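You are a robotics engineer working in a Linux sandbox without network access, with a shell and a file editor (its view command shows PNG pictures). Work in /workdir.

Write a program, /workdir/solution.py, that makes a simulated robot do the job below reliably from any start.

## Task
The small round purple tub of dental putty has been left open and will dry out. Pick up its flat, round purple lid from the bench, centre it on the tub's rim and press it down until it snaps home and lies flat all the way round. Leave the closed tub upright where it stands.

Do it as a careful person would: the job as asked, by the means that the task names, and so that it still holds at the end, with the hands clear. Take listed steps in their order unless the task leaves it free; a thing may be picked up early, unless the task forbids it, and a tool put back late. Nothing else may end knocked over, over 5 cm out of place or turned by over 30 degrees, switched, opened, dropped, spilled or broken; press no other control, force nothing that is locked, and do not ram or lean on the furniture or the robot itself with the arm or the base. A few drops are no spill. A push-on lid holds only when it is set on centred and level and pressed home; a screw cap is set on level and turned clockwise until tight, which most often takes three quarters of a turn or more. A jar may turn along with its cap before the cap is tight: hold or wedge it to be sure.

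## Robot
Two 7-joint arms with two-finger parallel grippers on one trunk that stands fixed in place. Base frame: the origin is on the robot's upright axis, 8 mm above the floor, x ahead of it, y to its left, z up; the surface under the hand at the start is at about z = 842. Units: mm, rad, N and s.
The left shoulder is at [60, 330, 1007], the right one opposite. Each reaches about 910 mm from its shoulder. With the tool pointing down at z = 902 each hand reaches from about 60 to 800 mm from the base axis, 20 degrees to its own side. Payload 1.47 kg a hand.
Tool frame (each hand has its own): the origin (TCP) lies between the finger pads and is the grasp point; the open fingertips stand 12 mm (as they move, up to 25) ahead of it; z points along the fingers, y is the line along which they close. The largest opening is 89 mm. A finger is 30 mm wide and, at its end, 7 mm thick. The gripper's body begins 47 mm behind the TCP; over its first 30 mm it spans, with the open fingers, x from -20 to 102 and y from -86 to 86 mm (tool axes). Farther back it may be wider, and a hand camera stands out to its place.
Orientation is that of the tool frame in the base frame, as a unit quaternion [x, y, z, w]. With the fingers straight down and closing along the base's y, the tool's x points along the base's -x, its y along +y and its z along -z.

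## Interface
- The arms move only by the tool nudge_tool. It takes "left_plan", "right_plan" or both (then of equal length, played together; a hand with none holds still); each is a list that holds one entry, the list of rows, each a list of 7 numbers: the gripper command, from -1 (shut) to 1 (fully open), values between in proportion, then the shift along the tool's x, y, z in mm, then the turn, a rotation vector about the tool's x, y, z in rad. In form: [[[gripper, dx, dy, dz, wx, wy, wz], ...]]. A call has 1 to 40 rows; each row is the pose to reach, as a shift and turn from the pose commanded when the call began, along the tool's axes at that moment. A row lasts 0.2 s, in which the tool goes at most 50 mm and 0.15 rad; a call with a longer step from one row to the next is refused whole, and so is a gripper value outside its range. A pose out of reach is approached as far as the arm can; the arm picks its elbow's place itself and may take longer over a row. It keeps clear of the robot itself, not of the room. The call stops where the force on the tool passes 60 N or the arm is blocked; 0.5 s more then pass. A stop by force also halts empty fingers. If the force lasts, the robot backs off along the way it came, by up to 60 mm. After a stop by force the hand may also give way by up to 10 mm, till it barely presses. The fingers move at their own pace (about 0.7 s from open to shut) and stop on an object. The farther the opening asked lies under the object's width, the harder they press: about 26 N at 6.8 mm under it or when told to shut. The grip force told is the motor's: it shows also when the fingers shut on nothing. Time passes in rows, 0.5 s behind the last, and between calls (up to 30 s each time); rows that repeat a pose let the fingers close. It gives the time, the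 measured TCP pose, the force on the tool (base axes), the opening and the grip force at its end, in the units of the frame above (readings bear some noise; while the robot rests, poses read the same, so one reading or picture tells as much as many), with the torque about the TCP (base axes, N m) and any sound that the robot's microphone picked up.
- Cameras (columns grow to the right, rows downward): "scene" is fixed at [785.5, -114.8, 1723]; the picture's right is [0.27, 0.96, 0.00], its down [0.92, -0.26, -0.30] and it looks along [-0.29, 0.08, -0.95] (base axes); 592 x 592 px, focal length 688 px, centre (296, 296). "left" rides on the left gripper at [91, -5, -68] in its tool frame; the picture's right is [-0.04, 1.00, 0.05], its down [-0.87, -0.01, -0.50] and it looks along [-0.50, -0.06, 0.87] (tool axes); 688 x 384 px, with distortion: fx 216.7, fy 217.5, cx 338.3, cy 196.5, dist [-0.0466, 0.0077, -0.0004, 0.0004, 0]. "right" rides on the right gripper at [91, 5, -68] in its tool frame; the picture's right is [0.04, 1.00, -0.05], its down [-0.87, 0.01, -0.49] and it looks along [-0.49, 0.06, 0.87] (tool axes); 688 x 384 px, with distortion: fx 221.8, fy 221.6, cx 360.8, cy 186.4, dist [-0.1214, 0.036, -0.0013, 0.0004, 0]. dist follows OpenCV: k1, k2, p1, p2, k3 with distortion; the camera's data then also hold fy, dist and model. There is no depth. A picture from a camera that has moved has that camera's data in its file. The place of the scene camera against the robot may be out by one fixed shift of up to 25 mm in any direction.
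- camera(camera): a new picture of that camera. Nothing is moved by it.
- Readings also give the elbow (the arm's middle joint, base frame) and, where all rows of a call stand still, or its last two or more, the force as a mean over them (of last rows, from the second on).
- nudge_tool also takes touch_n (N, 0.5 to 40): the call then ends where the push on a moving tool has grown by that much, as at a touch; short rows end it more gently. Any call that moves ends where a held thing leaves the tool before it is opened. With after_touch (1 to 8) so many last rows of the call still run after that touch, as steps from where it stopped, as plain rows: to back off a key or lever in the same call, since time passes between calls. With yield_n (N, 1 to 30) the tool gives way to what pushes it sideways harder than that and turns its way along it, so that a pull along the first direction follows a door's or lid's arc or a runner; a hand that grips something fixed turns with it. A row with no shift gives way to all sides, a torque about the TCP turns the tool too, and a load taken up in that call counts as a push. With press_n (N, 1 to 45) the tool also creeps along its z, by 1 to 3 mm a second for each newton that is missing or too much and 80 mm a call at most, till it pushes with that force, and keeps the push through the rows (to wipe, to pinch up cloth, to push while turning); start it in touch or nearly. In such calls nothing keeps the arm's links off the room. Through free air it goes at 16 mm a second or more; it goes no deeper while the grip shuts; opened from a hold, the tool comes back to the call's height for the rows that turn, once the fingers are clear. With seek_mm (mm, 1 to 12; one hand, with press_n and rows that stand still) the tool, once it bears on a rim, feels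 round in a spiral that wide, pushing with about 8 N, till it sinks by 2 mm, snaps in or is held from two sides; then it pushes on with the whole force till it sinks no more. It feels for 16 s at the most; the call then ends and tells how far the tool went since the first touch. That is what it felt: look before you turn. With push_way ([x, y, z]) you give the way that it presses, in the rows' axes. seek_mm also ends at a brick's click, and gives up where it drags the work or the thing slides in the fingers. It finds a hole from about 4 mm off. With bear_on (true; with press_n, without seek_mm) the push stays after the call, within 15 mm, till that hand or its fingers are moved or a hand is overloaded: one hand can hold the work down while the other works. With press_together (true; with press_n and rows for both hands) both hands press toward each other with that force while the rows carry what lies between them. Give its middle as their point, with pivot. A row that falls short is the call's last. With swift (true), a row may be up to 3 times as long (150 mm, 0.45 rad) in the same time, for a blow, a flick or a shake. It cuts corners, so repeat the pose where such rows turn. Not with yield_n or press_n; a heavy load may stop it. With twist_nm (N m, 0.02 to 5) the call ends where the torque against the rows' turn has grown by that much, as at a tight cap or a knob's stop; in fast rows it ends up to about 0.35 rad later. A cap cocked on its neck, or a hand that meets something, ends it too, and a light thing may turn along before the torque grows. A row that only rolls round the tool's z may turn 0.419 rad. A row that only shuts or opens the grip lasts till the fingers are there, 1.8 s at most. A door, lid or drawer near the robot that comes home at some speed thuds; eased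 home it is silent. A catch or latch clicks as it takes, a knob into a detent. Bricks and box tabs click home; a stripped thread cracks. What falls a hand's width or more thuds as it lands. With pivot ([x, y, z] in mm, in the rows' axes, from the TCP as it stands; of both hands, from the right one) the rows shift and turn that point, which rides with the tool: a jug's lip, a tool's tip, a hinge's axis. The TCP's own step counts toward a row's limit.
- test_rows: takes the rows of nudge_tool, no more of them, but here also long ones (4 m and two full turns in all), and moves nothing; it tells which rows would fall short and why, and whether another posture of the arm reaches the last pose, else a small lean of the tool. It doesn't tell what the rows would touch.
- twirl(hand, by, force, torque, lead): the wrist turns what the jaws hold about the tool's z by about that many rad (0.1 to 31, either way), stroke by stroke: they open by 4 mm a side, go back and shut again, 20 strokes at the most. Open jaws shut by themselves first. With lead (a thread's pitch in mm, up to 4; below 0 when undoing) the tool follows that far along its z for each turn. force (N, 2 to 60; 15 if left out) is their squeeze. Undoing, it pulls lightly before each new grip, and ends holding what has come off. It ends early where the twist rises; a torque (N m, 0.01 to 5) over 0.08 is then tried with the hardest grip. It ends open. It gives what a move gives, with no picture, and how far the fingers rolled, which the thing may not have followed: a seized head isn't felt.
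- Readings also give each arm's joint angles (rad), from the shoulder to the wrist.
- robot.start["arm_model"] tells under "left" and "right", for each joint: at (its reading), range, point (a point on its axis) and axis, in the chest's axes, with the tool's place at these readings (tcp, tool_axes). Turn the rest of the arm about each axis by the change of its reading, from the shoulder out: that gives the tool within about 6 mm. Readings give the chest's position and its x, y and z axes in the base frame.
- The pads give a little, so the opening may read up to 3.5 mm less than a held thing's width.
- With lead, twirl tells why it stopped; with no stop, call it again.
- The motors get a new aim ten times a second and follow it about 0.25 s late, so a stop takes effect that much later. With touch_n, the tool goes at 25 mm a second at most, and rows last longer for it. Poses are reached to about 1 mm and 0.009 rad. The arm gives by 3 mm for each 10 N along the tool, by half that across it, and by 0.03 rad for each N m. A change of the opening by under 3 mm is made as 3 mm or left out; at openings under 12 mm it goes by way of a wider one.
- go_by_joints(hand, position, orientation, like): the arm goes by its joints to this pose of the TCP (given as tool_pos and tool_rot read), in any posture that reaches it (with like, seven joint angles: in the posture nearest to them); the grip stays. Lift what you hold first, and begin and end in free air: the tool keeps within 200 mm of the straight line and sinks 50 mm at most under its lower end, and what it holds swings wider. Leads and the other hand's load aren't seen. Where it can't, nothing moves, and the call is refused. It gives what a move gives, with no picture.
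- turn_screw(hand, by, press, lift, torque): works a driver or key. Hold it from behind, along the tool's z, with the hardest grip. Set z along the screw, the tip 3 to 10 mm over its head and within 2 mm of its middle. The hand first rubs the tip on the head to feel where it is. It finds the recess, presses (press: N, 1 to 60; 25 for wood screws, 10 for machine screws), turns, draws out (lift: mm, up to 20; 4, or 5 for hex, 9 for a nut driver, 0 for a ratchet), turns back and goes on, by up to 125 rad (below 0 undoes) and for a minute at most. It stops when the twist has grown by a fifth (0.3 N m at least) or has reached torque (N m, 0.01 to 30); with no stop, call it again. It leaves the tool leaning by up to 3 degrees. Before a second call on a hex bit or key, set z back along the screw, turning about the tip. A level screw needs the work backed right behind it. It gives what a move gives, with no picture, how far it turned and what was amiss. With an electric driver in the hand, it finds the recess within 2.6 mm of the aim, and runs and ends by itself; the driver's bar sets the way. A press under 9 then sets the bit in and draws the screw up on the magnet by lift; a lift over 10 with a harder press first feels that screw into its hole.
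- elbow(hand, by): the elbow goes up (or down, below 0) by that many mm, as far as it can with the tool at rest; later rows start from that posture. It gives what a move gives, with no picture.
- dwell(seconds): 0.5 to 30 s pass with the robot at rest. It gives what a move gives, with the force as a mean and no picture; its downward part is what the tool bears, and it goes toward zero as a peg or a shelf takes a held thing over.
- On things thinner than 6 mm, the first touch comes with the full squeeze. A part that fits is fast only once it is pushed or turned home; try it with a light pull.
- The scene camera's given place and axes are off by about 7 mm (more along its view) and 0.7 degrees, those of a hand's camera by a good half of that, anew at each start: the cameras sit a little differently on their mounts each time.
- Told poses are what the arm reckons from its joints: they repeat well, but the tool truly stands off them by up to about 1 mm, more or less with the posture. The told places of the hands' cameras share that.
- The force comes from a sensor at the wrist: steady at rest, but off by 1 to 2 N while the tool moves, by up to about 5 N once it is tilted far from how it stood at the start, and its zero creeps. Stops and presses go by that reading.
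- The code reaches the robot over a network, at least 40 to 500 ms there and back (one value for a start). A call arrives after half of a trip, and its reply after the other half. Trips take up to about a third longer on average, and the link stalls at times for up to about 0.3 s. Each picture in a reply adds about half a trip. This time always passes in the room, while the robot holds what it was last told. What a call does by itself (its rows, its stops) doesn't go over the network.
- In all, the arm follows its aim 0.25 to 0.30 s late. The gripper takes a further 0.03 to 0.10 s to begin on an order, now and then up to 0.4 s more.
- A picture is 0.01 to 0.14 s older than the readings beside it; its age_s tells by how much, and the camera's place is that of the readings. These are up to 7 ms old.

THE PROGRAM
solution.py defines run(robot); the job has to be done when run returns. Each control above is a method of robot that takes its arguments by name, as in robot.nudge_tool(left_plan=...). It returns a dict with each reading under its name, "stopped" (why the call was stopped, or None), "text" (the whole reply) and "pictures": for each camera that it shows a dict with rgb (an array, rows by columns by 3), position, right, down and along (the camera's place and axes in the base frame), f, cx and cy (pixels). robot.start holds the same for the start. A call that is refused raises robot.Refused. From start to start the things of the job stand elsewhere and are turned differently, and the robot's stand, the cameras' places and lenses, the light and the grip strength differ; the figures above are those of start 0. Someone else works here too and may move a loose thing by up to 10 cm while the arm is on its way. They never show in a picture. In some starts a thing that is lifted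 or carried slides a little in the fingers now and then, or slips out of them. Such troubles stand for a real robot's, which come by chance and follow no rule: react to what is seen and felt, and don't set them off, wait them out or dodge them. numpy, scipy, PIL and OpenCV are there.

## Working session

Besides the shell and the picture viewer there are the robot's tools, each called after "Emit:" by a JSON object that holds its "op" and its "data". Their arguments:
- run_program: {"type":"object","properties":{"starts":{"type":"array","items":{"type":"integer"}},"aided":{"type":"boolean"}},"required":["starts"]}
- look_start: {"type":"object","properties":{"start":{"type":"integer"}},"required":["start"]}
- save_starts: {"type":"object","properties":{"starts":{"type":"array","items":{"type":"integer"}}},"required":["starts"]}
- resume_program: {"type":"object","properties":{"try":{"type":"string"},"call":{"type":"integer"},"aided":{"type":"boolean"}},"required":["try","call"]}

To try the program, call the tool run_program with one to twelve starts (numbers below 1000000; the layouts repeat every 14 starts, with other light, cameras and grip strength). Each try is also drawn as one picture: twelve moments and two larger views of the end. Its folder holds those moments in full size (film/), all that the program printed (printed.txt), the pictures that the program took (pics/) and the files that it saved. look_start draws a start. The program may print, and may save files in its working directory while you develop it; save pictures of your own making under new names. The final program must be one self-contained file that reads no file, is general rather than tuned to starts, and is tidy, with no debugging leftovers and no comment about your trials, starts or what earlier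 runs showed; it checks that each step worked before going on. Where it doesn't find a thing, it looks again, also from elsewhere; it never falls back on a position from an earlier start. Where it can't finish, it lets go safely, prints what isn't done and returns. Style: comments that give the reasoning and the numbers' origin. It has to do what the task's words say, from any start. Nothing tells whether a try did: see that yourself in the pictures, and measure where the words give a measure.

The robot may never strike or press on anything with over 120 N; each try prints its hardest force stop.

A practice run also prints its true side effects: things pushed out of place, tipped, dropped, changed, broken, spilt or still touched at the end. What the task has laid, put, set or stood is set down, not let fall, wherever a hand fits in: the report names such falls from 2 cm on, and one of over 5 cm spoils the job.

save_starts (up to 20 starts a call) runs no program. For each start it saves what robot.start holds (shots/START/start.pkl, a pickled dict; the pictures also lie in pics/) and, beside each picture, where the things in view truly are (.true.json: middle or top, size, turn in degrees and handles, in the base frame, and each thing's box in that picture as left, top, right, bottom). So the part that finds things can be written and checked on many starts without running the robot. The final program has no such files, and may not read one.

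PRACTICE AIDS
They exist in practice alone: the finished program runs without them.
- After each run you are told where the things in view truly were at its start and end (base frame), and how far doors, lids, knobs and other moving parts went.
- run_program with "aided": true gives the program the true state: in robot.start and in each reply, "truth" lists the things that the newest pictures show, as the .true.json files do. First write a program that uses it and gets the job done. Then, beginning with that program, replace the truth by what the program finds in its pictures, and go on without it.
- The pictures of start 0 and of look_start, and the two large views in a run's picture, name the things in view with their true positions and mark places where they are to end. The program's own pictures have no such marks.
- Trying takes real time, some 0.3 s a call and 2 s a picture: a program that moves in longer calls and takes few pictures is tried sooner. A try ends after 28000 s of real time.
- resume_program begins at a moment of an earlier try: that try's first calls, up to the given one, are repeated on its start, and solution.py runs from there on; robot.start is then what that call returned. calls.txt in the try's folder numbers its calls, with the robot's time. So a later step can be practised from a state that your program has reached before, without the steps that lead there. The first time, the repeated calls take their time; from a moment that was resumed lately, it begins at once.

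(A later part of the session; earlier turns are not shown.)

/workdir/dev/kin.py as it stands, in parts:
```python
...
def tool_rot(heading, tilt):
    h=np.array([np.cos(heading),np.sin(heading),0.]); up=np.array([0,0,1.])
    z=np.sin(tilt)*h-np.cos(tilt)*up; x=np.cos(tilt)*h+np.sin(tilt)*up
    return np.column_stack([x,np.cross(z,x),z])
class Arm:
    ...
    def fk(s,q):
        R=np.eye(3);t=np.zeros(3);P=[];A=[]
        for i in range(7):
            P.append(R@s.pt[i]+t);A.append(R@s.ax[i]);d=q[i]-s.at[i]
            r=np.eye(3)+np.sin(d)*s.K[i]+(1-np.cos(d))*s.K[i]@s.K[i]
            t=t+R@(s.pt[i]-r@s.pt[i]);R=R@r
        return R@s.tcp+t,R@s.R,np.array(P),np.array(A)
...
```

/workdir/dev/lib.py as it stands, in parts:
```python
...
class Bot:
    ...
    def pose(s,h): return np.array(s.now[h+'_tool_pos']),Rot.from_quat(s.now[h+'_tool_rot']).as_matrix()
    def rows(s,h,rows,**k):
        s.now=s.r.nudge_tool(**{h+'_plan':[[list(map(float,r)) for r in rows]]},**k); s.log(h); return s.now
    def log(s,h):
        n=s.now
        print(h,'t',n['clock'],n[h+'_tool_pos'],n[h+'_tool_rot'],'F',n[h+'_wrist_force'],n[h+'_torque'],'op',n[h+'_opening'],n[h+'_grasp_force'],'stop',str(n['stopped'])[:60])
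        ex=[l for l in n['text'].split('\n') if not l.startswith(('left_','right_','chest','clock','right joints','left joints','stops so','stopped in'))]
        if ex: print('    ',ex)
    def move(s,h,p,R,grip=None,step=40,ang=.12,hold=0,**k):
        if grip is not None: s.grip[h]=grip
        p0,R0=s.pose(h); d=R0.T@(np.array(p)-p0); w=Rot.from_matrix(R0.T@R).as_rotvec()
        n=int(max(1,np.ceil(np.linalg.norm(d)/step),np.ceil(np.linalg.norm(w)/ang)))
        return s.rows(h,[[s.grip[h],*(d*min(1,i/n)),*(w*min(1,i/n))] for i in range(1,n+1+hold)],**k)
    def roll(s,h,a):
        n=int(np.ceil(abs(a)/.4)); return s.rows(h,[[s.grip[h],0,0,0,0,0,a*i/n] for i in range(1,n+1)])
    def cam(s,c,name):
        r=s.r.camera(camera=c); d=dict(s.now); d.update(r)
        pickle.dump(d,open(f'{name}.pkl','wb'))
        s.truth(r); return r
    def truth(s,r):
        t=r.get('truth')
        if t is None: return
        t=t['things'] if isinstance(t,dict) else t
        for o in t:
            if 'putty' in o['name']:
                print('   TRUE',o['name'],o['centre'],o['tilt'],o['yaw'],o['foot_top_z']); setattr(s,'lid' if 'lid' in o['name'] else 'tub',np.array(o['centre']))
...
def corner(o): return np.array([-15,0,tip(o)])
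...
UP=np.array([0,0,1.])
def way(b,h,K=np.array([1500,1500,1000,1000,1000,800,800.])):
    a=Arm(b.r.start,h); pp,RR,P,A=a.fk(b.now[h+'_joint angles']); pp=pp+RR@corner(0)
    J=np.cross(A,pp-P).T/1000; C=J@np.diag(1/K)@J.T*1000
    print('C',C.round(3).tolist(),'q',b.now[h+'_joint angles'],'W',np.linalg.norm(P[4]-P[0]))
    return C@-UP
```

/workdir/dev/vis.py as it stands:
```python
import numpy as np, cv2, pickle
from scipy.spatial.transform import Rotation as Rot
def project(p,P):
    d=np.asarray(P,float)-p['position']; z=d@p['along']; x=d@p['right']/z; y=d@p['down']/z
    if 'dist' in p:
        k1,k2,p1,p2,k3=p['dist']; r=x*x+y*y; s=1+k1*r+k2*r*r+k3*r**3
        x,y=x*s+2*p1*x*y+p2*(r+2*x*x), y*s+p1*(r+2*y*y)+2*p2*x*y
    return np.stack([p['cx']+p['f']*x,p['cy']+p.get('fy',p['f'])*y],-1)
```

Emit:
{"op": "resume_program", "data": {"try": "003_start4", "call": 21, "aided": true}}

```text
start 4: the program ran to its end; ended at 123 s after 76 calls; force stops 0; side effects: none; picture: runs/007_start4/film.png
truly, at the start (base frame, mm): putty tub middle [658.0, 74.0, 868.0], turned -44.0 degrees; end lamp lower arm middle [577.0, -253.0, 1130.0], turned to 0.0 degrees (shut -30.0, open 30.0); end lamp swivel middle [545.0, -273.0, 898.0], turned to 0.0 degrees (shut -70.0, open 70.0); syringe screw plunger middle [719.0, 278.0, 946.0], turned to 0.0 degrees (shut 0.0, open 360.0); syringe screw plunger middle [716.0, 312.0, 946.0], turned to 0.0 degrees (shut 0.0, open 360.0); dentine syringe middle [719.0, 278.0, 893.0], turned 103.0 degrees; syringe screw plunger middle [735.0, 313.0, 946.0], turned to 0.0 degrees (shut 0.0, open 360.0); dentine syringe middle [716.0, 312.0, 893.0], turned 99.0 degrees; end lamp upper arm middle [733.0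, -153.0, 1353.0], turned to 0.0 degrees (shut -35.0, open 35.0); putty tub lid middle [761.0, -107.0, 855.0], turned 75.0 degrees; syringe screw plunger middle [758.0, 282.0, 946.0], turned to 0.0 degrees (shut 0.0, open 360.0); syringe cap middle [719.0, 278.0, 864.0], turned 103.0 degrees
truly, at the end (base frame, mm): putty tub middle [654.0, 74.0, 868.0], turned -45.0 degrees; putty tub lid middle [654.0, 74.0, 888.0], turned 111.0 degrees; syringe screw plunger middle [719.0, 278.0, 946.0], turned to 0.0 degrees (shut 0.0, open 360.0); dentine syringe middle [719.0, 278.0, 893.0], turned 103.0 degrees; felt polishing pad middle [862.0, 94.0, 858.0], turned 43.0 degrees; syringe cap middle [719.0, 278.0, 864.0], turned 103.0 degrees; syringe screw plunger middle [758.0, 282.0, 946.0], turned to 0.0 degrees (shut 0.0, open 360.0); dentine syringe middle [758.0, 282.0, 893.0], turned 101.0 degrees; syringe screw plunger middle [777.0, 283.0, 946.0], turned to 0.0 degrees (shut 0.0, open 360.0); syringe screw plunger middle [716.0, 312.0, 946.0], turned to 0.0 degrees (shut 0.0, open 360.0); syringe cap middle [758.0, 282.0, 864.0], turned 101.0 degrees; dentine syringe middle [777.0, 283.0, 893.0], turned 88.0 degrees; dentine syringe rack middle [746.0, 298.0, 885.0], turned 96.0 degrees; dentine syringe middle [716.0, 312.0, 893.0], turned 99.0 degrees; syringe screw plunger middle [735.0, 313.0, 946.0], turned to 0.0 degrees (shut 0.0, open 360.0); dentine syringe middle [735.0, 313.0, 893.0], turned 86.0 degrees
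truly, parts that move: end lamp lower arm turns from -30 (shut) to 30 (open) degrees: 0 at the start, 0 to 0 on the way, 0 at the end; end lamp swivel turns from -70 (shut) to 70 (open) degrees: 0 at the start, 0 to 0 on the way, 0 at the end; syringe screw plunger turns from 0 (shut) to 360 (open) degrees: 0 at the start, 0 to 0 on the way, 0 at the end; syringe screw plunger turns from 0 (shut) to 360 (open) degrees: 0 at the start, 0 to 0 on the way, 0 at the end; syringe screw plunger turns from 0 (shut) to 360 (open) degrees: 0 at the start, 0 to 0 on the way, 0 at the end; end lamp upper arm turns from -35 (shut) to 35 (open) degrees: 0 at the start, 0 to 0 on the way, 0 at the end; syringe screw plunger turns from 0 (shut) to 360 (open) degrees: 0 at the start, 0 to 0 on the way, 0 at the end; syringe screw plunger turns from 0 (shut) to 360 (open) degrees: 0 at the start, 0 to 0 on the way, 0 at the end
7.0, 75.0, 889.0] 0 111.0 [886.0, 892.0]
right t 99.7 [653.0, 75.4, 914.6] [0.94, 0.0, 0.342, 0.001] F [0.1, -0.3, 0.2] [0.03, 0.03, 0.02] op 63.8 0.1 stop None
right t 100.7 [652.7, 74.4, 934.1] [0.939, -0.001, 0.343, -0.004] F [-0.1, 0.0, 0.1] [0.0, 0.0, -0.01] op 64.2 0.1 stop None
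   TRUE putty tub [657.0, 74.0, 868.0] 0 -45.0 [852.0, 884.0]
   TRUE putty tub lid [657.0, 75.0, 889.0] 0 111.0 [886.0, 892.0]
right t 102.3 [652.6, 74.5, 932.9] [0.94, -0.002, 0.342, -0.004] F [0.0, -0.2, 0.1] [0.03, 0.01, 0.01] op 0.0 19.9 stop None
right t 104.9 [653.4, 73.9, 920.6] [0.94, 0.0, 0.342, 0.001] F [-0.4, -0.1, 0.7] [0.02, -0.02, 0.0] op 0.0 21.9 stop stopped in row 10 (right hand): the force on the tool change
C [[0.327, -0.309, 0.19], [-0.309, 0.668, 0.154], [0.19, 0.154, 0.624]] q [0.656, 0.586, 0.016, 1.571, -0.852, 0.571, 1.304] W 541.511080734899
right t 106.8 [652.0, 73.1, 920.2] [0.938, -0.001, 0.347, -0.002] F [0.4, -0.5, 8.2] [0.02, -0.04, 0.01] op 0.0 21.8 stop None
right t 111.5 [648.7, 71.1, 929.3] [0.928, -0.006, 0.372, -0.021] F [0.2, -0.2, -0.2] [0.03, 0.0, 0.02] op 0.0 20.5 stop None
     ['a touch in row 16; it went on from row 26', 'heard: snap']
None
{'heard': 'snap'}
right t 112.4 [653.3, 74.9, 932.9] [0.939, 0.003, 0.343, 0.0] F [-0.1, 0.5, 0.1] [-0.04, 0.0, -0.04] op 0.0 20.1 stop None
right t 113.9 [653.5, 74.8, 933.2] [0.939, 0.002, 0.343, 0.001] F [0.2, 0.1, 0.1] [0.01, 0.03, -0.01] op 63.8 0.1 stop None
   TRUE putty tub [655.0, 73.0, 868.0] 0 -45.0 [852.0, 884.0]
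   TRUE putty tub lid [655.0, 73.0, 888.0] 0 111.0 [885.0, 891.0]
right t 115.0 [651.6, 73.1, 913.2] [0.94, -0.001, 0.341, -0.002] F [0.3, -0.1, -0.2] [0.01, 0.02, 0.0] op 63.8 0.0 stop None
right t 117.0 [651.6, 73.2, 913.5] [0.94, -0.002, 0.341, -0.002] F [0.3, -0.1, 0.1] [0.01, 0.03, 0.01] op 53.6 27.5 stop None
right t 118.0 [651.4, 73.0, 921.7] [0.94, 0.0, 0.34, 0.001] F [0.3, 0.0, -0.7] [0.01, 0.02, -0.01] op 53.6 13.4 stop None
   TRUE putty tub [655.0, 73.0, 876.0] 1 -45.0 [860.0, 893.0]
   TRUE putty tub lid [655.0, 73.0, 896.0] 1 111.0 [892.0, 899.0]
right t 120.6 [650.8, 74.0, 914.0] [0.94, 0.0, 0.342, 0.001] F [0.6, 0.3, 0.4] [0.02, -0.02, -0.02] op 53.6 27.1 stop stopped in row 9 (right hand): the force on the tool changed
right t 121.7 [650.8, 74.0, 913.9] [0.94, 0.0, 0.342, 0.001] F [0.2, -0.2, -0.1] [0.03, 0.01, 0.01] op 69.9 0.0 stop None
right t 123.3 [650.7, 73.0, 952.3] [0.939, 0.0, 0.345, 0.0] F [0.2, -0.2, -0.2] [0.03, 0.0, 0.01] op 69.9 0.2 stop None
```

```bash
cd /workdir/runs/007_start4; cat printed.txt | grep -E "===|TRUE|heard|^stopped" | cut -c1-120
```

```text
   TRUE putty tub [658.0, 74.0, 868.0] 0 -44.0 [852.0, 884.0]
   TRUE putty tub lid [658.0, 73.0, 899.0] 1 110.0 [895.0, 902.0]
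=== off 6
   TRUE putty tub [658.0, 74.0, 868.0] 0 -44.0 [852.0, 884.0]
   TRUE putty tub lid [658.0, 74.0, 899.0] 0 110.0 [896.0, 902.0]
   TRUE putty tub [658.0, 74.0, 868.0] 0 -44.0 [852.0, 884.0]
   TRUE putty tub lid [658.0, 80.0, 888.0] 0 110.0 [884.0, 891.0]
   TRUE putty tub [658.0, 74.0, 868.0] 0 -44.0 [852.0, 884.0]
   TRUE putty tub lid [658.0, 80.0, 887.0] 0 110.0 [884.0, 890.0]
   TRUE putty tub [658.0, 74.0, 868.0] 0 -44.0 [852.0, 884.0]
   TRUE putty tub lid [656.0, 78.0, 887.0] 0 110.0 [884.0, 890.0]
   TRUE putty tub [658.0, 74.0, 868.0] 0 -44.0 [852.0, 884.0]
   TRUE putty tub lid [656.0, 78.0, 896.0] 1 111.0 [892.0, 899.0]
=== off 4
   TRUE putty tub [658.0, 74.0, 868.0] 0 -44.0 [852.0, 884.0]
   TRUE putty tub lid [656.0, 78.0, 896.0] 1 111.0 [892.0, 899.0]
   TRUE putty tub [658.0, 74.0, 869.0] 0 -44.0 [852.0, 885.0]
   TRUE putty tub lid [658.0, 78.0, 888.0] 0 110.0 [884.0, 891.0]
   TRUE putty tub [658.0, 74.0, 868.0] 0 -44.0 [852.0, 884.0]
   TRUE putty tub lid [658.0, 78.0, 887.0] 0 110.0 [884.0, 890.0]
   TRUE putty tub [657.0, 74.0, 868.0] 0 -43.0 [852.0, 884.0]
   TRUE putty tub lid [656.0, 76.0, 887.0] 0 111.0 [884.0, 890.0]
   TRUE putty tub [657.0, 74.0, 868.0] 0 -43.0 [852.0, 884.0]
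   TRUE putty tub lid [656.0, 76.0, 895.0] 0 111.0 [892.0, 898.0]
=== off 2.5
   TRUE putty tub [657.0, 74.0, 868.0] 0 -43.0 [852.0, 884.0]
   TRUE putty tub lid [656.0, 76.0, 895.0] 0 111.0 [892.0, 899.0]
   TRUE putty tub [657.0, 74.0, 868.0] 0 -43.0 [852.0, 885.0]
   TRUE putty tub lid [657.0, 76.0, 889.0] 0 111.0 [886.0, 892.0]
   TRUE putty tub [657.0, 74.0, 868.0] 0 -43.0 [852.0, 884.0]
   TRUE putty tub lid [657.0, 76.0, 889.0] 0 111.0 [886.0, 892.0]
   TRUE putty tub [657.0, 73.0, 868.0] 0 -43.0 [852.0, 884.0]
   TRUE putty tub lid [655.0, 75.0, 887.0] 0 111.0 [884.0, 890.0]
   TRUE putty tub [657.0, 73.0, 868.0] 0 -43.0 [852.0, 884.0]
   TRUE putty tub lid [656.0, 74.0, 896.0] 0 111.0 [893.0, 899.0]
=== off 1.5
   TRUE putty tub [657.0, 73.0, 868.0] 0 -43.0 [852.0, 884.0]
   TRUE putty tub lid [656.0, 74.0, 896.0] 0 111.0 [893.0, 899.0]
   TRUE putty tub [657.0, 74.0, 868.0] 0 -45.0 [852.0, 884.0]
   TRUE putty tub lid [657.0, 75.0, 889.0] 0 111.0 [886.0, 892.0]
   TRUE putty tub [657.0, 74.0, 868.0] 0 -45.0 [852.0, 884.0]
   TRUE putty tub lid [657.0, 75.0, 889.0] 0 111.0 [886.0, 892.0]
     ['a touch in row 16; it went on from row 26', 'heard: snap']
{'heard': 'snap'}
   TRUE putty tub [655.0, 73.0, 868.0] 0 -45.0 [852.0, 884.0]
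   TRUE putty tub lid [655.0, 73.0, 888.0] 0 111.0 [885.0, 891.0]
   TRUE putty tub [655.0, 73.0, 876.0] 1 -45.0 [860.0, 893.0]
   TRUE putty tub lid [655.0, 73.0, 896.0] 1 111.0 [892.0, 899.0]
```

```bash
cd /workdir; cat > dev/e6.py <<'E'
def run(robot):
    b=Bot(robot); b.truth(robot.start); data=[]; z0=b.tub[2]-16; b.log=lambda h:None
    b.move('left',[340,330,1100],b.pose('left')[1])
    for h in ('right','left'):
        sy=330 if h=='left' else -330
        q7=b.now[h+'_joint angles'][6]
        b.roll(h,np.pi*np.sign(q7)*(1 if h=='left' else -1))
        for (x,y,T,hd) in ((560,0,30,20),(700,-20,45,20),(690,-20,45,-10)):
            R=tool_rot(np.radians(hd)*-np.sign(sy),np.radians(T))
            b.move(h,[500,sy*.25,1020],R,grip=-1)
            at=np.array([x,y,z0])-R@corner(0)
            b.move(h,at+UP*50,R); b.move(h,at+UP*8,R)
            b.move(h,at-UP*12,R,step=2,touch_n=3)
            p0,R0=b.pose(h); ref=dict(b.now); w=way(b,h); w=w/-w[2]; w[:2]*=.7; cur=np.zeros(3)
            for o in (w*6,w*12,w*18,w*18+[1.5,0,0],w*18-[1.5,0,0],w*18+[0,3,0],w*18-[0,3,0],w*22,w*10):
                b.rows(h,[[-1,*(R0.T@(o-cur)*min(1,i/2)),0,0,0] for i in range(1,6)]); cur=o
                data.append((h,{k:v for k,v in ref.items() if k!='truth'},o,{k:v for k,v in b.now.items() if k!='truth'}))
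                if b.now['stopped']: print(b.now['stopped']); data.pop(); break
            b.move(h,at+UP*60,R)
        b.move(h,[500,sy*.25,1020],R)
        b.move(h,[340,sy,1100],tool_rot(0,0))
    pickle.dump(({k:robot.start[k] for k in ('arm_model','chest axes','chest position')},data),open('k.pkl','wb'))
E
cat dev/kin.py dev/lib.py dev/e6.py | sed "s/^    print('C'.*//" > solution.py
```

```text
(no output)
```

Emit:
{"op": "run_program", "data": {"starts": [3,9], "aided": true}}

```text
start 3: the program ran to its end; ended at 157 s after 91 calls; force stops 0; side effects: none; picture: runs/008_start3/film.png
truly, at the start (base frame, mm): putty tub middle [744.0, 98.0, 858.0], turned 49.0 degrees; end lamp lower arm middle [566.0, -275.0, 1120.0], turned to 0.0 degrees (shut -30.0, open 30.0); end lamp swivel middle [535.0, -296.0, 888.0], turned to 0.0 degrees (shut -70.0, open 70.0); syringe screw plunger middle [696.0, 259.0, 936.0], turned to 0.0 degrees (shut 0.0, open 360.0); syringe screw plunger middle [692.0, 293.0, 936.0], turned to 0.0 degrees (shut 0.0, open 360.0); dentine syringe middle [696.0, 259.0, 883.0], turned 104.0 degrees; syringe screw plunger middle [711.0, 295.0, 936.0], turned to 0.0 degrees (shut 0.0, open 360.0); dentine syringe middle [692.0, 293.0, 883.0], turned 100.0 degrees; syringe screw plunger middle [673.0, 398.0, 936.0], turned to -0.0 degrees (shut 0.0, open 360.0); teaching lamp lower arm middle [602.0, 519.0, 1104.0], turned to 0.0 degrees (shut -30.0, open 30.0); syringe screw plunger middle [735.0, 264.0, 936.0], turned to 0.0 degrees (shut 0.0, open 360.0); syringe screw plunger middle [730.0, 298.0, 936.0], turned to 0.0 degrees (shut 0.0, open 360.0); teaching lamp swivel middle [548.0, 497.0, 888.0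], turned to -0.0 degrees (shut -70.0, open 70.0); dentine syringe middle [711.0, 295.0, 883.0], turned 87.0 degrees; syringe screw plunger middle [669.0, 432.0, 936.0], turned to -0.0 degrees (shut 0.0, open 360.0); syringe screw plunger middle [692.0, 400.0, 936.0], turned to -0.0 degrees (shut 0.0, open 360.0)
truly, at the end (base frame, mm): putty tub middle [744.0, 98.0, 858.0], turned 49.0 degrees; end lamp lower arm middle [566.0, -275.0, 1120.0], turned to 0.0 degrees (shut -30.0, open 30.0); end lamp swivel middle [535.0, -296.0, 888.0], turned to 0.0 degrees (shut -70.0, open 70.0); teaching lamp lower arm middle [602.0, 519.0, 1104.0], turned to 0.0 degrees (shut -30.0, open 30.0); teaching lamp swivel middle [548.0, 497.0, 888.0], turned to -0.0 degrees (shut -70.0, open 70.0); syringe screw plunger middle [692.0, 293.0, 936.0], turned to 0.0 degrees (shut 0.0, open 360.0); syringe screw plunger middle [696.0, 259.0, 936.0], turned to 0.0 degrees (shut 0.0, open 360.0); syringe screw plunger middle [711.0, 295.0, 936.0], turned to 0.0 degrees (shut 0.0, open 360.0); dentine syringe middle [692.0, 293.0, 883.0], turned 100.0 degrees; dentine syringe middle [696.0, 259.0, 883.0], turned 104.0 degrees; syringe screw plunger middle [730.0, 298.0, 936.0], turned to 0.0 degrees (shut 0.0, open 360.0); dentine syringe middle [711.0, 295.0, 883.0], turned 87.0 degrees; syringe screw plunger middle [735.0, 264.0, 936.0], turned to 0.0 degrees (shut 0.0, open 360.0); syringe screw plunger middle [750.0, 300.0, 936.0], turned to 0.0 degrees (shut 0.0, open 360.0); dentine syringe rack middle [723.0, 280.0, 874.0], turned 97.0 degrees; dentine syringe middle [730.0, 298.0, 883.0], turned 98.0 degrees
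truly, parts that move: end lamp lower arm turns from -30 (shut) to 30 (open) degrees: 0 at the start, 0 to 0 on the way, 0 at the end; end lamp swivel turns from -70 (shut) to 70 (open) degrees: 0 at the start, 0 to 0 on the way, 0 at the end; syringe screw plunger turns from 0 (shut) to 360 (open) degrees: 0 at the start, 0 to 0 on the way, 0 at the end; syringe screw plunger turns from 0 (shut) to 360 (open) degrees: 0 at the start, 0 to 0 on the way, 0 at the end; syringe screw plunger turns from 0 (shut) to 360 (open) degrees: 0 at the start, 0 to 0 on the way, 0 at the end; syringe screw plunger turns from 0 (shut) to 360 (open) degrees: -0 at the start, -0 to -0 on the way, -0 at the end; teaching lamp lower arm turns from -30 (shut) to 30 (open) degrees: 0 at the start, 0 to 0 on the way, 0 at the end; syringe screw plunger turns from 0 (shut) to 360 (open) degrees: 0 at the start, 0 to 0 on the way, 0 at the end
   TRUE putty tub [744.0, 98.0, 858.0] 0 49.0 [842.0, 874.0]

start 9: the program ran to its end; ended at 173 s after 91 calls; force stops 0; side effects: none; picture: runs/008_start9/film.png
truly, at the start (base frame, mm): putty tub middle [762.0, 96.0, 874.0], turned -36.0 degrees; end lamp lower arm middle [622.0, -288.0, 1135.0], turned to 0.0 degrees (shut -30.0, open 30.0); end lamp swivel middle [589.0, -307.0, 903.0], turned to 0.0 degrees (shut -70.0, open 70.0); syringe screw plunger middle [783.0, 238.0, 952.0], turned to -0.0 degrees (shut 0.0, open 360.0)
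truly, at the end (base frame, mm): putty tub middle [762.0, 96.0, 874.0], turned -36.0 degrees; end lamp lower arm middle [622.0, -288.0, 1135.0], turned to 0.0 degrees (shut -30.0, open 30.0); end lamp swivel middle [589.0, -307.0, 903.0], turned to 0.0 degrees (shut -70.0, open 70.0); teaching lamp swivel middle [650.0, 484.0, 903.0], turned to -0.0 degrees (shut -70.0, open 70.0); teaching lamp lower arm middle [704.0, 503.0, 1120.0], turned to 0.0 degrees (shut -30.0, open 30.0)
truly, parts that move: end lamp lower arm turns from -30 (shut) to 30 (open) degrees: 0 at the start, 0 to 0 on the way, 0 at the end; end lamp swivel turns from -70 (shut) to 70 (open) degrees: 0 at the start, 0 to 0 on the way, 0 at the end; syringe screw plunger turns from 0 (shut) to 360 (open) degrees: -0 at the start, -0 to -0 on the way, -0 at the end; teaching lamp swivel turns from -70 (shut) to 70 (open) degrees: -0 at the start, -0 to -0 on the way, -0 at the end; teaching lamp lower arm turns from -30 (shut) to 30 (open) degrees: 0 at the start, 0 to 0 on the way, 0 at the end; syringe screw plunger turns from 0 (shut) to 360 (open) degrees: -0 at the start, -0 to -0 on the way, -0 at the end; syringe screw plunger turns from 0 (shut) to 360 (open) degrees: -0 at the start, -0 to -0 on the way, -0 at the end; syringe screw plunger turns from 0 (shut) to 360 (open) degrees: -0 at the start, -0 to -0 on the way, -0 at the end
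   TRUE putty tub [762.0, 96.0, 874.0] 0 -36.0 [858.0, 890.0]
```

```bash
cd /workdir; cat > dev/fitk.py <<'E'
import sys,glob,pickle;sys.path.insert(0,'dev')
from kin import *
np.set_printoptions(precision=2,suppress=True,linewidth=200)
allA=[];allb=[]
for f in sorted(glob.glob('runs/*/k.pkl')):
    st,data=pickle.load(open(f,'rb'))
    for hand in ('right','left'):
        a=Arm(st,hand); AA=[];bb=[];groups={}
        for h,ref,o,n in data:
            if h!=hand: continue
            F=np.array(n[h+'_wrist_force'])-ref[h+'_wrist_force']
            q=np.array(n[h+'_joint angles']); pp,RR,P,A=a.fk(q)
            tau=np.cross(A,pp+RR@[-15,0,24.2]-P)@F/1000
            J=np.vstack([np.cross(A,pp-P).T,200*A.T])
            d=np.r_[np.array(n[h+'_tool_pos'])-ref[h+'_tool_pos']-o,200*(Rot.from_quat(n[h+'_tool_rot'])*Rot.from_quat(ref[h+'_tool_rot']).inv()).as_rotvec()]
            groups.setdefault(ref['clock'],[]).append((J*tau,d))
            if len(sys.argv)>1 and f.endswith('3/k.pkl') and hand=='right': print(o,F,d,tau)
        for g in groups.values():
            M=np.array([x[0] for x in g]);D=np.array([x[1] for x in g])
            AA+=list(M-M.mean(0));bb+=list(D-D.mean(0))
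        AA=np.vstack(AA);bb=np.hstack(bb);c=np.linalg.lstsq(AA,bb,rcond=None)[0]
        print(f,hand,1/c,np.std(AA@c-bb)); allA.append(AA);allb.append(bb)
AA=np.vstack(allA);bb=np.hstack(allb);c=np.linalg.lstsq(AA,bb,rcond=None)[0];print(1/c,np.std(AA@c-bb), np.sqrt(np.diag(np.linalg.inv(AA.T@AA)))*np.std(AA@c-bb)/c)
E
python3 dev/fitk.py v | tail -23
```

```text
Traceback (most recent call last):
  File "/workdir/dev/fitk.py", line 6, in <module>
    st,data=pickle.load(open(f,'rb'))
    ^^^^^^^
ValueError: too many values to unpack (expected 2)
```

```bash
cd /workdir; sed -i "s#runs/\*/k.pkl#runs/008*/k.pkl#" dev/fitk.py; python3 dev/fitk.py v | tail -23
```

```text
[-1.59 -1.06 -6.  ] [-0.5  0.3  6.3] [ 0.49  0.86  6.1   0.8  -1.89 -1.16] [ 0.35 -4.42  0.16 -3.    0.37 -0.91  0.01]
[ -3.19  -2.12 -12.  ] [ 0.6  0.9 12. ] [ 1.89  1.72 12.    1.99 -3.49 -1.2 ] [ 0.39 -8.65 -0.2  -6.25  0.89 -1.66  0.01]
[ -4.78  -3.18 -18.  ] [-0.3  0.8 17.8] [ 3.28  2.68 18.    3.18 -5.09 -1.25] [  0.6  -12.55  -0.55  -8.74   1.33  -2.35   0.02]
[ -3.28  -3.18 -18.  ] [-2.1  0.3 18.3] [ 1.78  2.68 18.    2.75 -4.8  -1.37] [  0.84 -12.63  -0.26  -8.35   1.21  -2.43   0.02]
[ -6.28  -3.18 -18.  ] [ 4.2  2.6 16. ] [ 4.68  2.58 17.9   3.4  -6.33 -1.26] [  0.37 -12.03  -0.9   -9.6    1.61  -2.21   0.02]
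[ -4.78  -0.18 -18.  ] [-1.1 -2.1 18.6] [ 3.18 -0.32 18.    2.73 -5.55 -1.06] [ -1.   -12.72  -2.13  -8.29   1.33  -1.78  -0.02]
[ -4.78  -6.18 -18.  ] [ 3.2  4.7 15.9] [ 3.28  5.38 17.8   4.22 -6.35 -0.02] [  2.02 -12.02   0.66  -9.68   1.56  -2.79   0.05]
[ -5.85  -3.88 -22.  ] [ 0.1  0.5 21.6] [ 4.35  3.18 21.8   4.07 -6.75 -0.56] [  0.29 -15.16  -1.46 -10.6    1.79  -2.65   0.01]
[ -2.66  -1.77 -10.  ] [ 0.3  1.3 10. ] [ 1.56  1.27 10.    2.2  -3.45 -0.69] [ 0.74 -7.23  0.26 -5.25  0.72 -1.55  0.02]
[-1.72 -0.92 -6.  ] [1.4 1.3 5.3] [ 0.92  0.62  6.    0.87 -2.08 -0.4 ] [ 0.39 -4.    0.09 -3.32 -0.24 -0.47  0.02]
[ -3.45  -1.84 -12.  ] [ 0.7  0.6 12. ] [ 2.55  1.44 12.    1.67 -3.2  -0.5 ] [ 0.16 -8.51 -0.47 -6.24 -0.46 -0.47  0.01]
[ -5.17  -2.76 -18.  ] [ 1.5  0.2 17.8] [ 3.97  2.26 17.9   1.9  -4.86 -0.33] [ -0.34 -12.62  -1.3   -9.27  -0.69  -0.41   0.01]
[ -3.67  -2.76 -18.  ] [-0.3 -0.6 18.6] [ 2.57  2.26 17.9   1.53 -4.82 -0.49] [ -0.29 -12.86  -1.26  -8.92  -0.66  -0.31  -0.  ]
[ -6.67  -2.76 -18.  ] [ 3.8  1.  17.2] [ 5.37  2.26 17.9   2.19 -5.78 -0.19] [ -0.54 -12.58  -1.52  -9.87  -0.76  -0.49   0.03]
[ -5.17   0.24 -18.  ] [ 0.4 -2.9 18.6] [ 3.97 -0.54 17.9   0.94 -4.77 -1.16] [ -1.95 -12.74  -2.88  -8.66  -0.74   0.39  -0.04]
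[ -5.17  -5.76 -18.  ] [ 2.8  3.2 17. ] [ 3.87  5.16 17.9   2.6  -5.29 -0.02] [  1.15 -12.52   0.14  -9.93  -0.66  -1.17   0.06]
[ -6.32  -3.37 -22.  ] [ 1.8  0.5 22. ] [ 4.82  2.87 21.6   2.52 -6.18 -0.02] [ -0.25 -15.61  -1.48 -11.5   -0.82  -0.53   0.02]
[ -2.87  -1.53 -10.  ] [2.2 0.9 9.6] [ 1.87  1.23  9.7   1.16 -3.   -0.26] [-0.12 -7.07 -0.63 -5.6  -0.44 -0.43  0.02]
runs/008_start3/k.pkl right [ 947.04  657.95  990.16 1022.34  362.44  363.46   19.55] 0.42489527891535944
runs/008_start3/k.pkl left [1309.93  658.65  650.35 1069.21  364.33  435.33   19.82] 0.38503974325952417
runs/008_start9/k.pkl right [1491.53  664.95  739.04 1065.66  536.31  374.19   34.83] 0.3969206173707261
runs/008_start9/k.pkl left [1483.98  632.04  728.36  917.31 1815.64  385.18   18.01] 0.42395941912623963
[1390.36  663.06  720.94  987.35  551.07  392.24   21.25] 0.41420936661543994 [0.16 0.02 0.07 0.05 0.34 0.08 0.17]
```

Emit:
{"op": "save_starts", "data": {"starts": [14,15,16,17,18,19,20,21,22,23,24,25,26,27,28,29,30,31,32,33]}}

```text
shots/14: start.pkl, pics/000_scene.true.json, pics/000_right.true.json, pics/000_left.true.json
shots/15: start.pkl, pics/000_scene.true.json, pics/000_right.true.json, pics/000_left.true.json
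shots/16: start.pkl, pics/000_scene.true.json, pics/000_right.true.json, pics/000_left.true.json
shots/17: start.pkl, pics/000_scene.true.json, pics/000_right.true.json, pics/000_left.true.json
shots/18: start.pkl, pics/000_scene.true.json, pics/000_right.true.json, pics/000_left.true.json
shots/19: start.pkl, pics/000_scene.true.json, pics/000_right.true.json, pics/000_left.true.json
shots/20: start.pkl, pics/000_scene.true.json, pics/000_right.true.json, pics/000_left.true.json
shots/21: start.pkl, pics/000_scene.true.json, pics/000_right.true.json, pics/000_left.true.json
shots/22: start.pkl, pics/000_scene.true.json, pics/000_right.true.json, pics/000_left.true.json
shots/23: start.pkl, pics/000_scene.true.json, pics/000_right.true.json, pics/000_left.true.json
shots/24: start.pkl, pics/000_scene.true.json, pics/000_right.true.json, pics/000_left.true.json
shots/25: start.pkl, pics/000_scene.true.json, pics/000_right.true.json, pics/000_left.true.json
shots/26: start.pkl, pics/000_scene.true.json, pics/000_right.true.json, pics/000_left.true.json
shots/27: start.pkl, pics/000_scene.true.json, pics/000_right.true.json, pics/000_left.true.json
shots/28: start.pkl, pics/000_scene.true.json, pics/000_right.true.json, pics/000_left.true.json
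shots/29: start.pkl, pics/000_scene.true.json, pics/000_right.true.json, pics/000_left.true.json
shots/30: start.pkl, pics/000_scene.true.json, pics/000_right.true.json, pics/000_left.true.json
shots/31: start.pkl, pics/000_scene.true.json, pics/000_right.true.json, pics/000_left.true.json
shots/32: start.pkl, pics/000_scene.true.json, pics/000_right.true.json, pics/000_left.true.json
shots/33: start.pkl, pics/000_scene.true.json, pics/000_right.true.json, pics/000_left.true.json
```

```bash
cd /workdir; python3 - <<'E'
import sys,json;sys.path.insert(0,'dev')
from vis import *
from PIL import Image
np.set_printoptions(precision=2,suppress=True,linewidth=200)
ims=[]
for s in range(14,34):
    d=pickle.load(open(f'shots/{s}/start.pkl','rb'))
    t={o['name']:o for o in json.load(open(f'shots/{s}/pics/000_scene.true.json'))['things']}
    o=t['putty tub']; l=t.get('putty tub lid',{})
    im=d['pictures']['scene']['rgb']; L=np.log(im+8.); L-=L[...,1:2]; L-=np.median(L.reshape(-1,3),0)
    b=o['box']; 
    print(s,s%14,o['centre'],o['size'],l.get('centre'),l.get('size'),l.get('tilt'),t.get('end lamp lower arm',{}).get('pivot'),L[(b[1]+b[3])//2,(b[0]+b[2])//2],im.shape)
    ims.append(cv2.resize(im,(296,296),interpolation=cv2.INTER_AREA))
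Image.fromarray(np.vstack([np.hstack(ims[i:i+5]) for i in range(0,20,5)])).save('dev/f.png')
E
```

```text
14 0 [818.0, 36.0, 858.0] [52.0, 52.0, 32.0] None None None [539.0, -352.0, 917.0] [0.15 0.   0.3 ] (592, 592, 3)
15 1 [645.0, 144.0, 874.0] [52.0, 52.0, 32.0] None None None [551.0, -158.0, 933.0] [0.13 0.   0.24] (592, 592, 3)
16 2 [719.0, 108.0, 868.0] [52.0, 52.0, 32.0] [770.0, -148.0, 855.0] [54.0, 54.0, 6.0] 0 [531.0, -278.0, 927.0] [0.27 0.   0.44] (592, 592, 3)
17 3 [744.0, 98.0, 858.0] [52.0, 52.0, 32.0] None None None [535.0, -296.0, 917.0] [0.23 0.   0.38] (592, 592, 3)
18 4 [658.0, 74.0, 868.0] [52.0, 52.0, 32.0] None None None [545.0, -273.0, 927.0] [0.27 0.   0.41] (592, 592, 3)
19 5 [758.0, 98.0, 864.0] [52.0, 52.0, 32.0] None None None [564.0, -270.0, 923.0] [0.27 0.   0.46] (592, 592, 3)
20 6 [722.0, 177.0, 870.0] [52.0, 52.0, 32.0] [785.0, -91.0, 857.0] [54.0, 54.0, 6.0] 0 [571.0, -240.0, 929.0] [0.33 0.   0.56] (592, 592, 3)
21 7 [753.0, 122.0, 860.0] [52.0, 52.0, 32.0] None None None [564.0, -231.0, 919.0] [0.24 0.   0.42] (592, 592, 3)
22 8 [794.0, 158.0, 868.0] [52.0, 52.0, 32.0] None None None [580.0, -306.0, 927.0] [0.25 0.   0.45] (592, 592, 3)
23 9 [762.0, 96.0, 874.0] [52.0, 52.0, 32.0] None None None [589.0, -307.0, 933.0] [0.3  0.   0.47] (592, 592, 3)
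24 10 [691.0, 109.0, 858.0] [52.0, 52.0, 32.0] [780.0, -112.0, 845.0] [54.0, 54.0, 6.0] 0 [585.0, -283.0, 917.0] [0.24 0.   0.46] (592, 592, 3)
25 11 [738.0, 100.0, 865.0] [52.0, 52.0, 32.0] None None None [588.0, -333.0, 924.0] [0.16 0.   0.3 ] (592, 592, 3)
26 12 [832.0, 80.0, 872.0] [52.0, 52.0, 32.0] [759.0, -217.0, 859.0] [54.0, 54.0, 6.0] 0 [546.0, -365.0, 931.0] [0.25 0.   0.43] (592, 592, 3)
27 13 [629.0, 75.0, 874.0] [52.0, 52.0, 32.0] None None None [537.0, -261.0, 933.0] [0.31 0.   0.53] (592, 592, 3)
28 0 [818.0, 36.0, 858.0] [52.0, 52.0, 32.0] None None None [539.0, -352.0, 917.0] [0.23 0.   0.39] (592, 592, 3)
29 1 [645.0, 144.0, 874.0] [52.0, 52.0, 32.0] None None None [551.0, -158.0, 933.0] [0.2  0.   0.39] (592, 592, 3)
30 2 [719.0, 108.0, 868.0] [52.0, 52.0, 32.0] None None None [531.0, -278.0, 927.0] [0.24 0.   0.43] (592, 592, 3)
31 3 [744.0, 98.0, 858.0] [52.0, 52.0, 32.0] None None None [535.0, -296.0, 917.0] [0.17 0.   0.35] (592, 592, 3)
32 4 [658.0, 74.0, 868.0] [52.0, 52.0, 32.0] [761.0, -107.0, 855.0] [54.0, 54.0, 6.0] 0 [545.0, -273.0, 927.0] [0.43 0.   0.6 ] (592, 592, 3)
33 5 [758.0, 98.0, 864.0] [52.0, 52.0, 32.0] None None None [564.0, -270.0, 923.0] [0.2  0.   0.38] (592, 592, 3)
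```

View /workdir/dev/f.png

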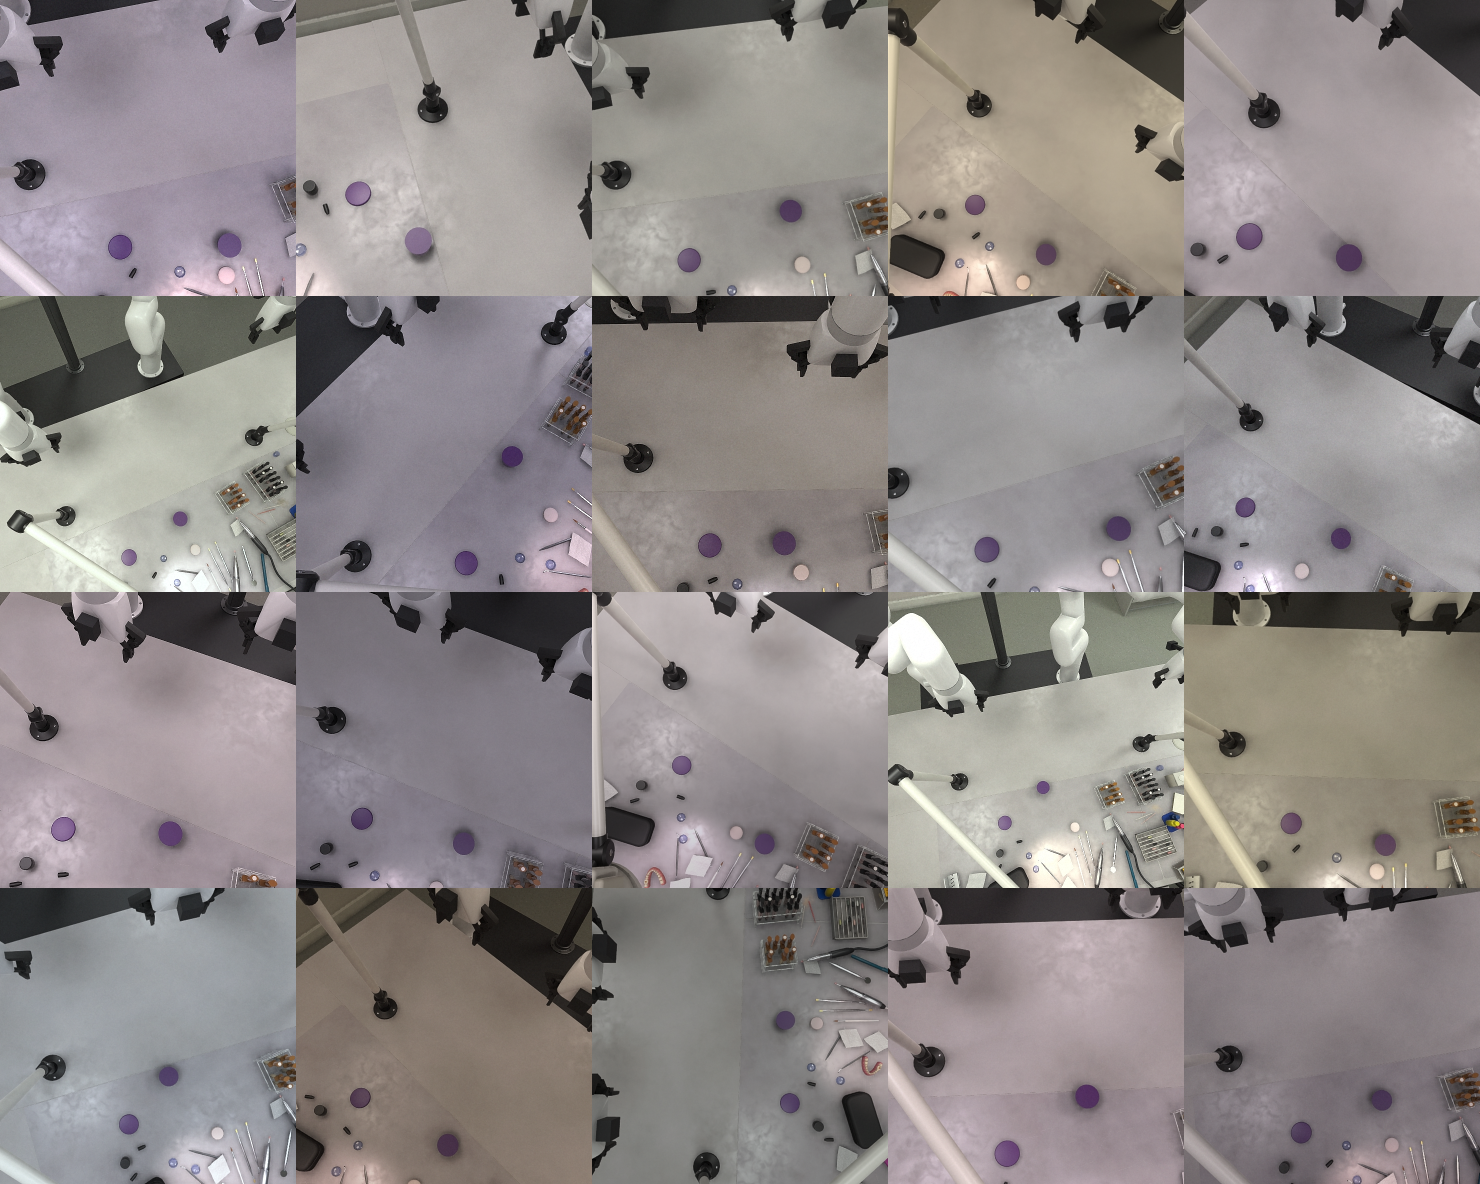

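```bash
cd /workdir; python3 - <<'E'
import sys;sys.path.insert(0,'dev')
from vis import *
from PIL import Image
def tip(o): return 12+np.sqrt(55**2-(35.5-(89-o)/2)**2)-42
out=[]
for f,h in [('runs/003_start4/l.pkl','right'),('runs/004_start4/p.pkl','right')]:
    d=pickle.load(open(f,'rb')); p=d['pictures'][h]
    t=np.array(d[h+'_tool_pos']);R=Rot.from_quat(d[h+'_tool_rot']).as_matrix(); S=5; c=np.array([200,220])
    im=cv2.resize(p['rgb'][220:350,200:500],None,fx=S,fy=S,interpolation=cv2.INTER_CUBIC)
    im=(255*(im/255.)**.55).astype(np.uint8); o=d[h+'_opening']; z=tip(o); o/=2
    for s in(-1,1):
        P=np.array([[-15,s*o,z-30],[-15,s*o,z],[15,s*o,z],[15,s*(o+7),z],[15,s*(o+7),z-10]])
        u=(project(p,t+P@R.T)-c+.5)*S
        cv2.polylines(im,[u.astype(np.int32)],False,(255,0,0),1)
    out.append(im)
Image.fromarray(np.vstack(out)).save('dev/f.png')
E
```

```text
(no output)
```

View /workdir/dev/f.png

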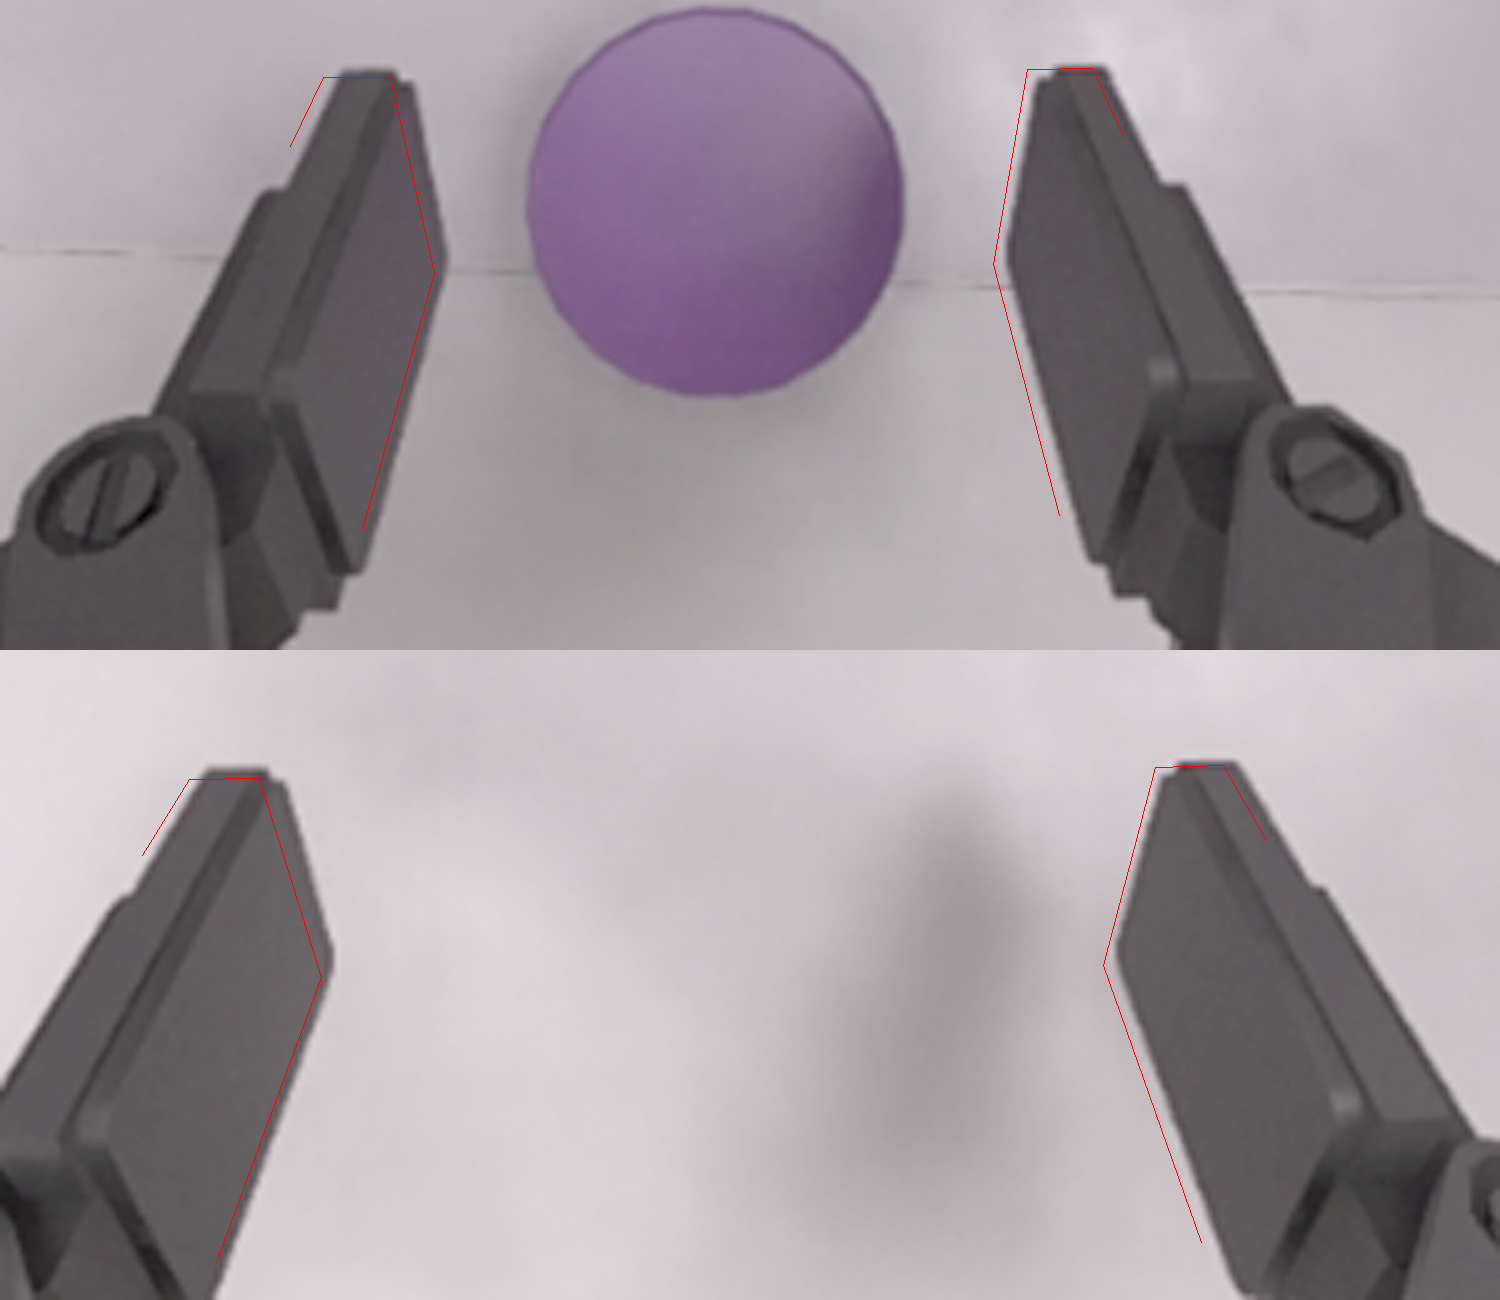

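```bash
cd /workdir; cat > dev/e7.py <<'E'
def run(robot):
    b=Bot(robot); import io,contextlib
    def log(h):
        ex=[l for l in b.now['text'].split('\n') if not l.startswith(('left_','right_','chest','clock','right joints','left joints','stops so'))]
        if ex: print(ex)
    b.log=log; tr=b.truth
    def truth(r):
        with contextlib.redirect_stdout(io.StringIO()): tr(r)
    b.truth=truth; b.truth(robot.start)
    for h,s in (('right',-1),('left',1)): b.move(h,[300,400*s,1100],tool_rot(np.pi,0),grip=g(64))
    for h,s in (('right',-1),('left',1)):
        b.roll(h,np.pi*np.sign(b.now[h+'_joint angles'][6])*s)
        b.move(h,[480,0,1050],tool_rot(0,np.radians(50))); b.cam(h,h+'_gate'); print(b.now[h+'_joint angles'])
        if h=='left':
            R=tool_rot(0,np.radians(45))
            for k in (95,60):
                b.move(h,b.tub+[-k,0,26]-R@corner(54),R); b.cam(h,f'tub{k}')
            hd=np.arctan2(b.lid[1]-330,b.lid[0]-60) if hasattr(b,'lid') else None
            if hd and np.hypot(b.lid[1]-330,b.lid[0]-60)<865:
                R=tool_rot(hd,np.radians(45)); fw=np.array([np.cos(hd),np.sin(hd),0])
                b.move(h,b.lid-60*fw+UP*60-R@corner(54),R); b.cam(h,'lidA')
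                b.move(h,b.lid+UP*40-R@corner(54),R); b.cam(h,'lidB')
        else: b.move(h,[300,400*s,1100],tool_rot(0,0))
E
cat dev/kin.py dev/lib.py dev/e7.py > solution.py
```

```text
(no output)
```

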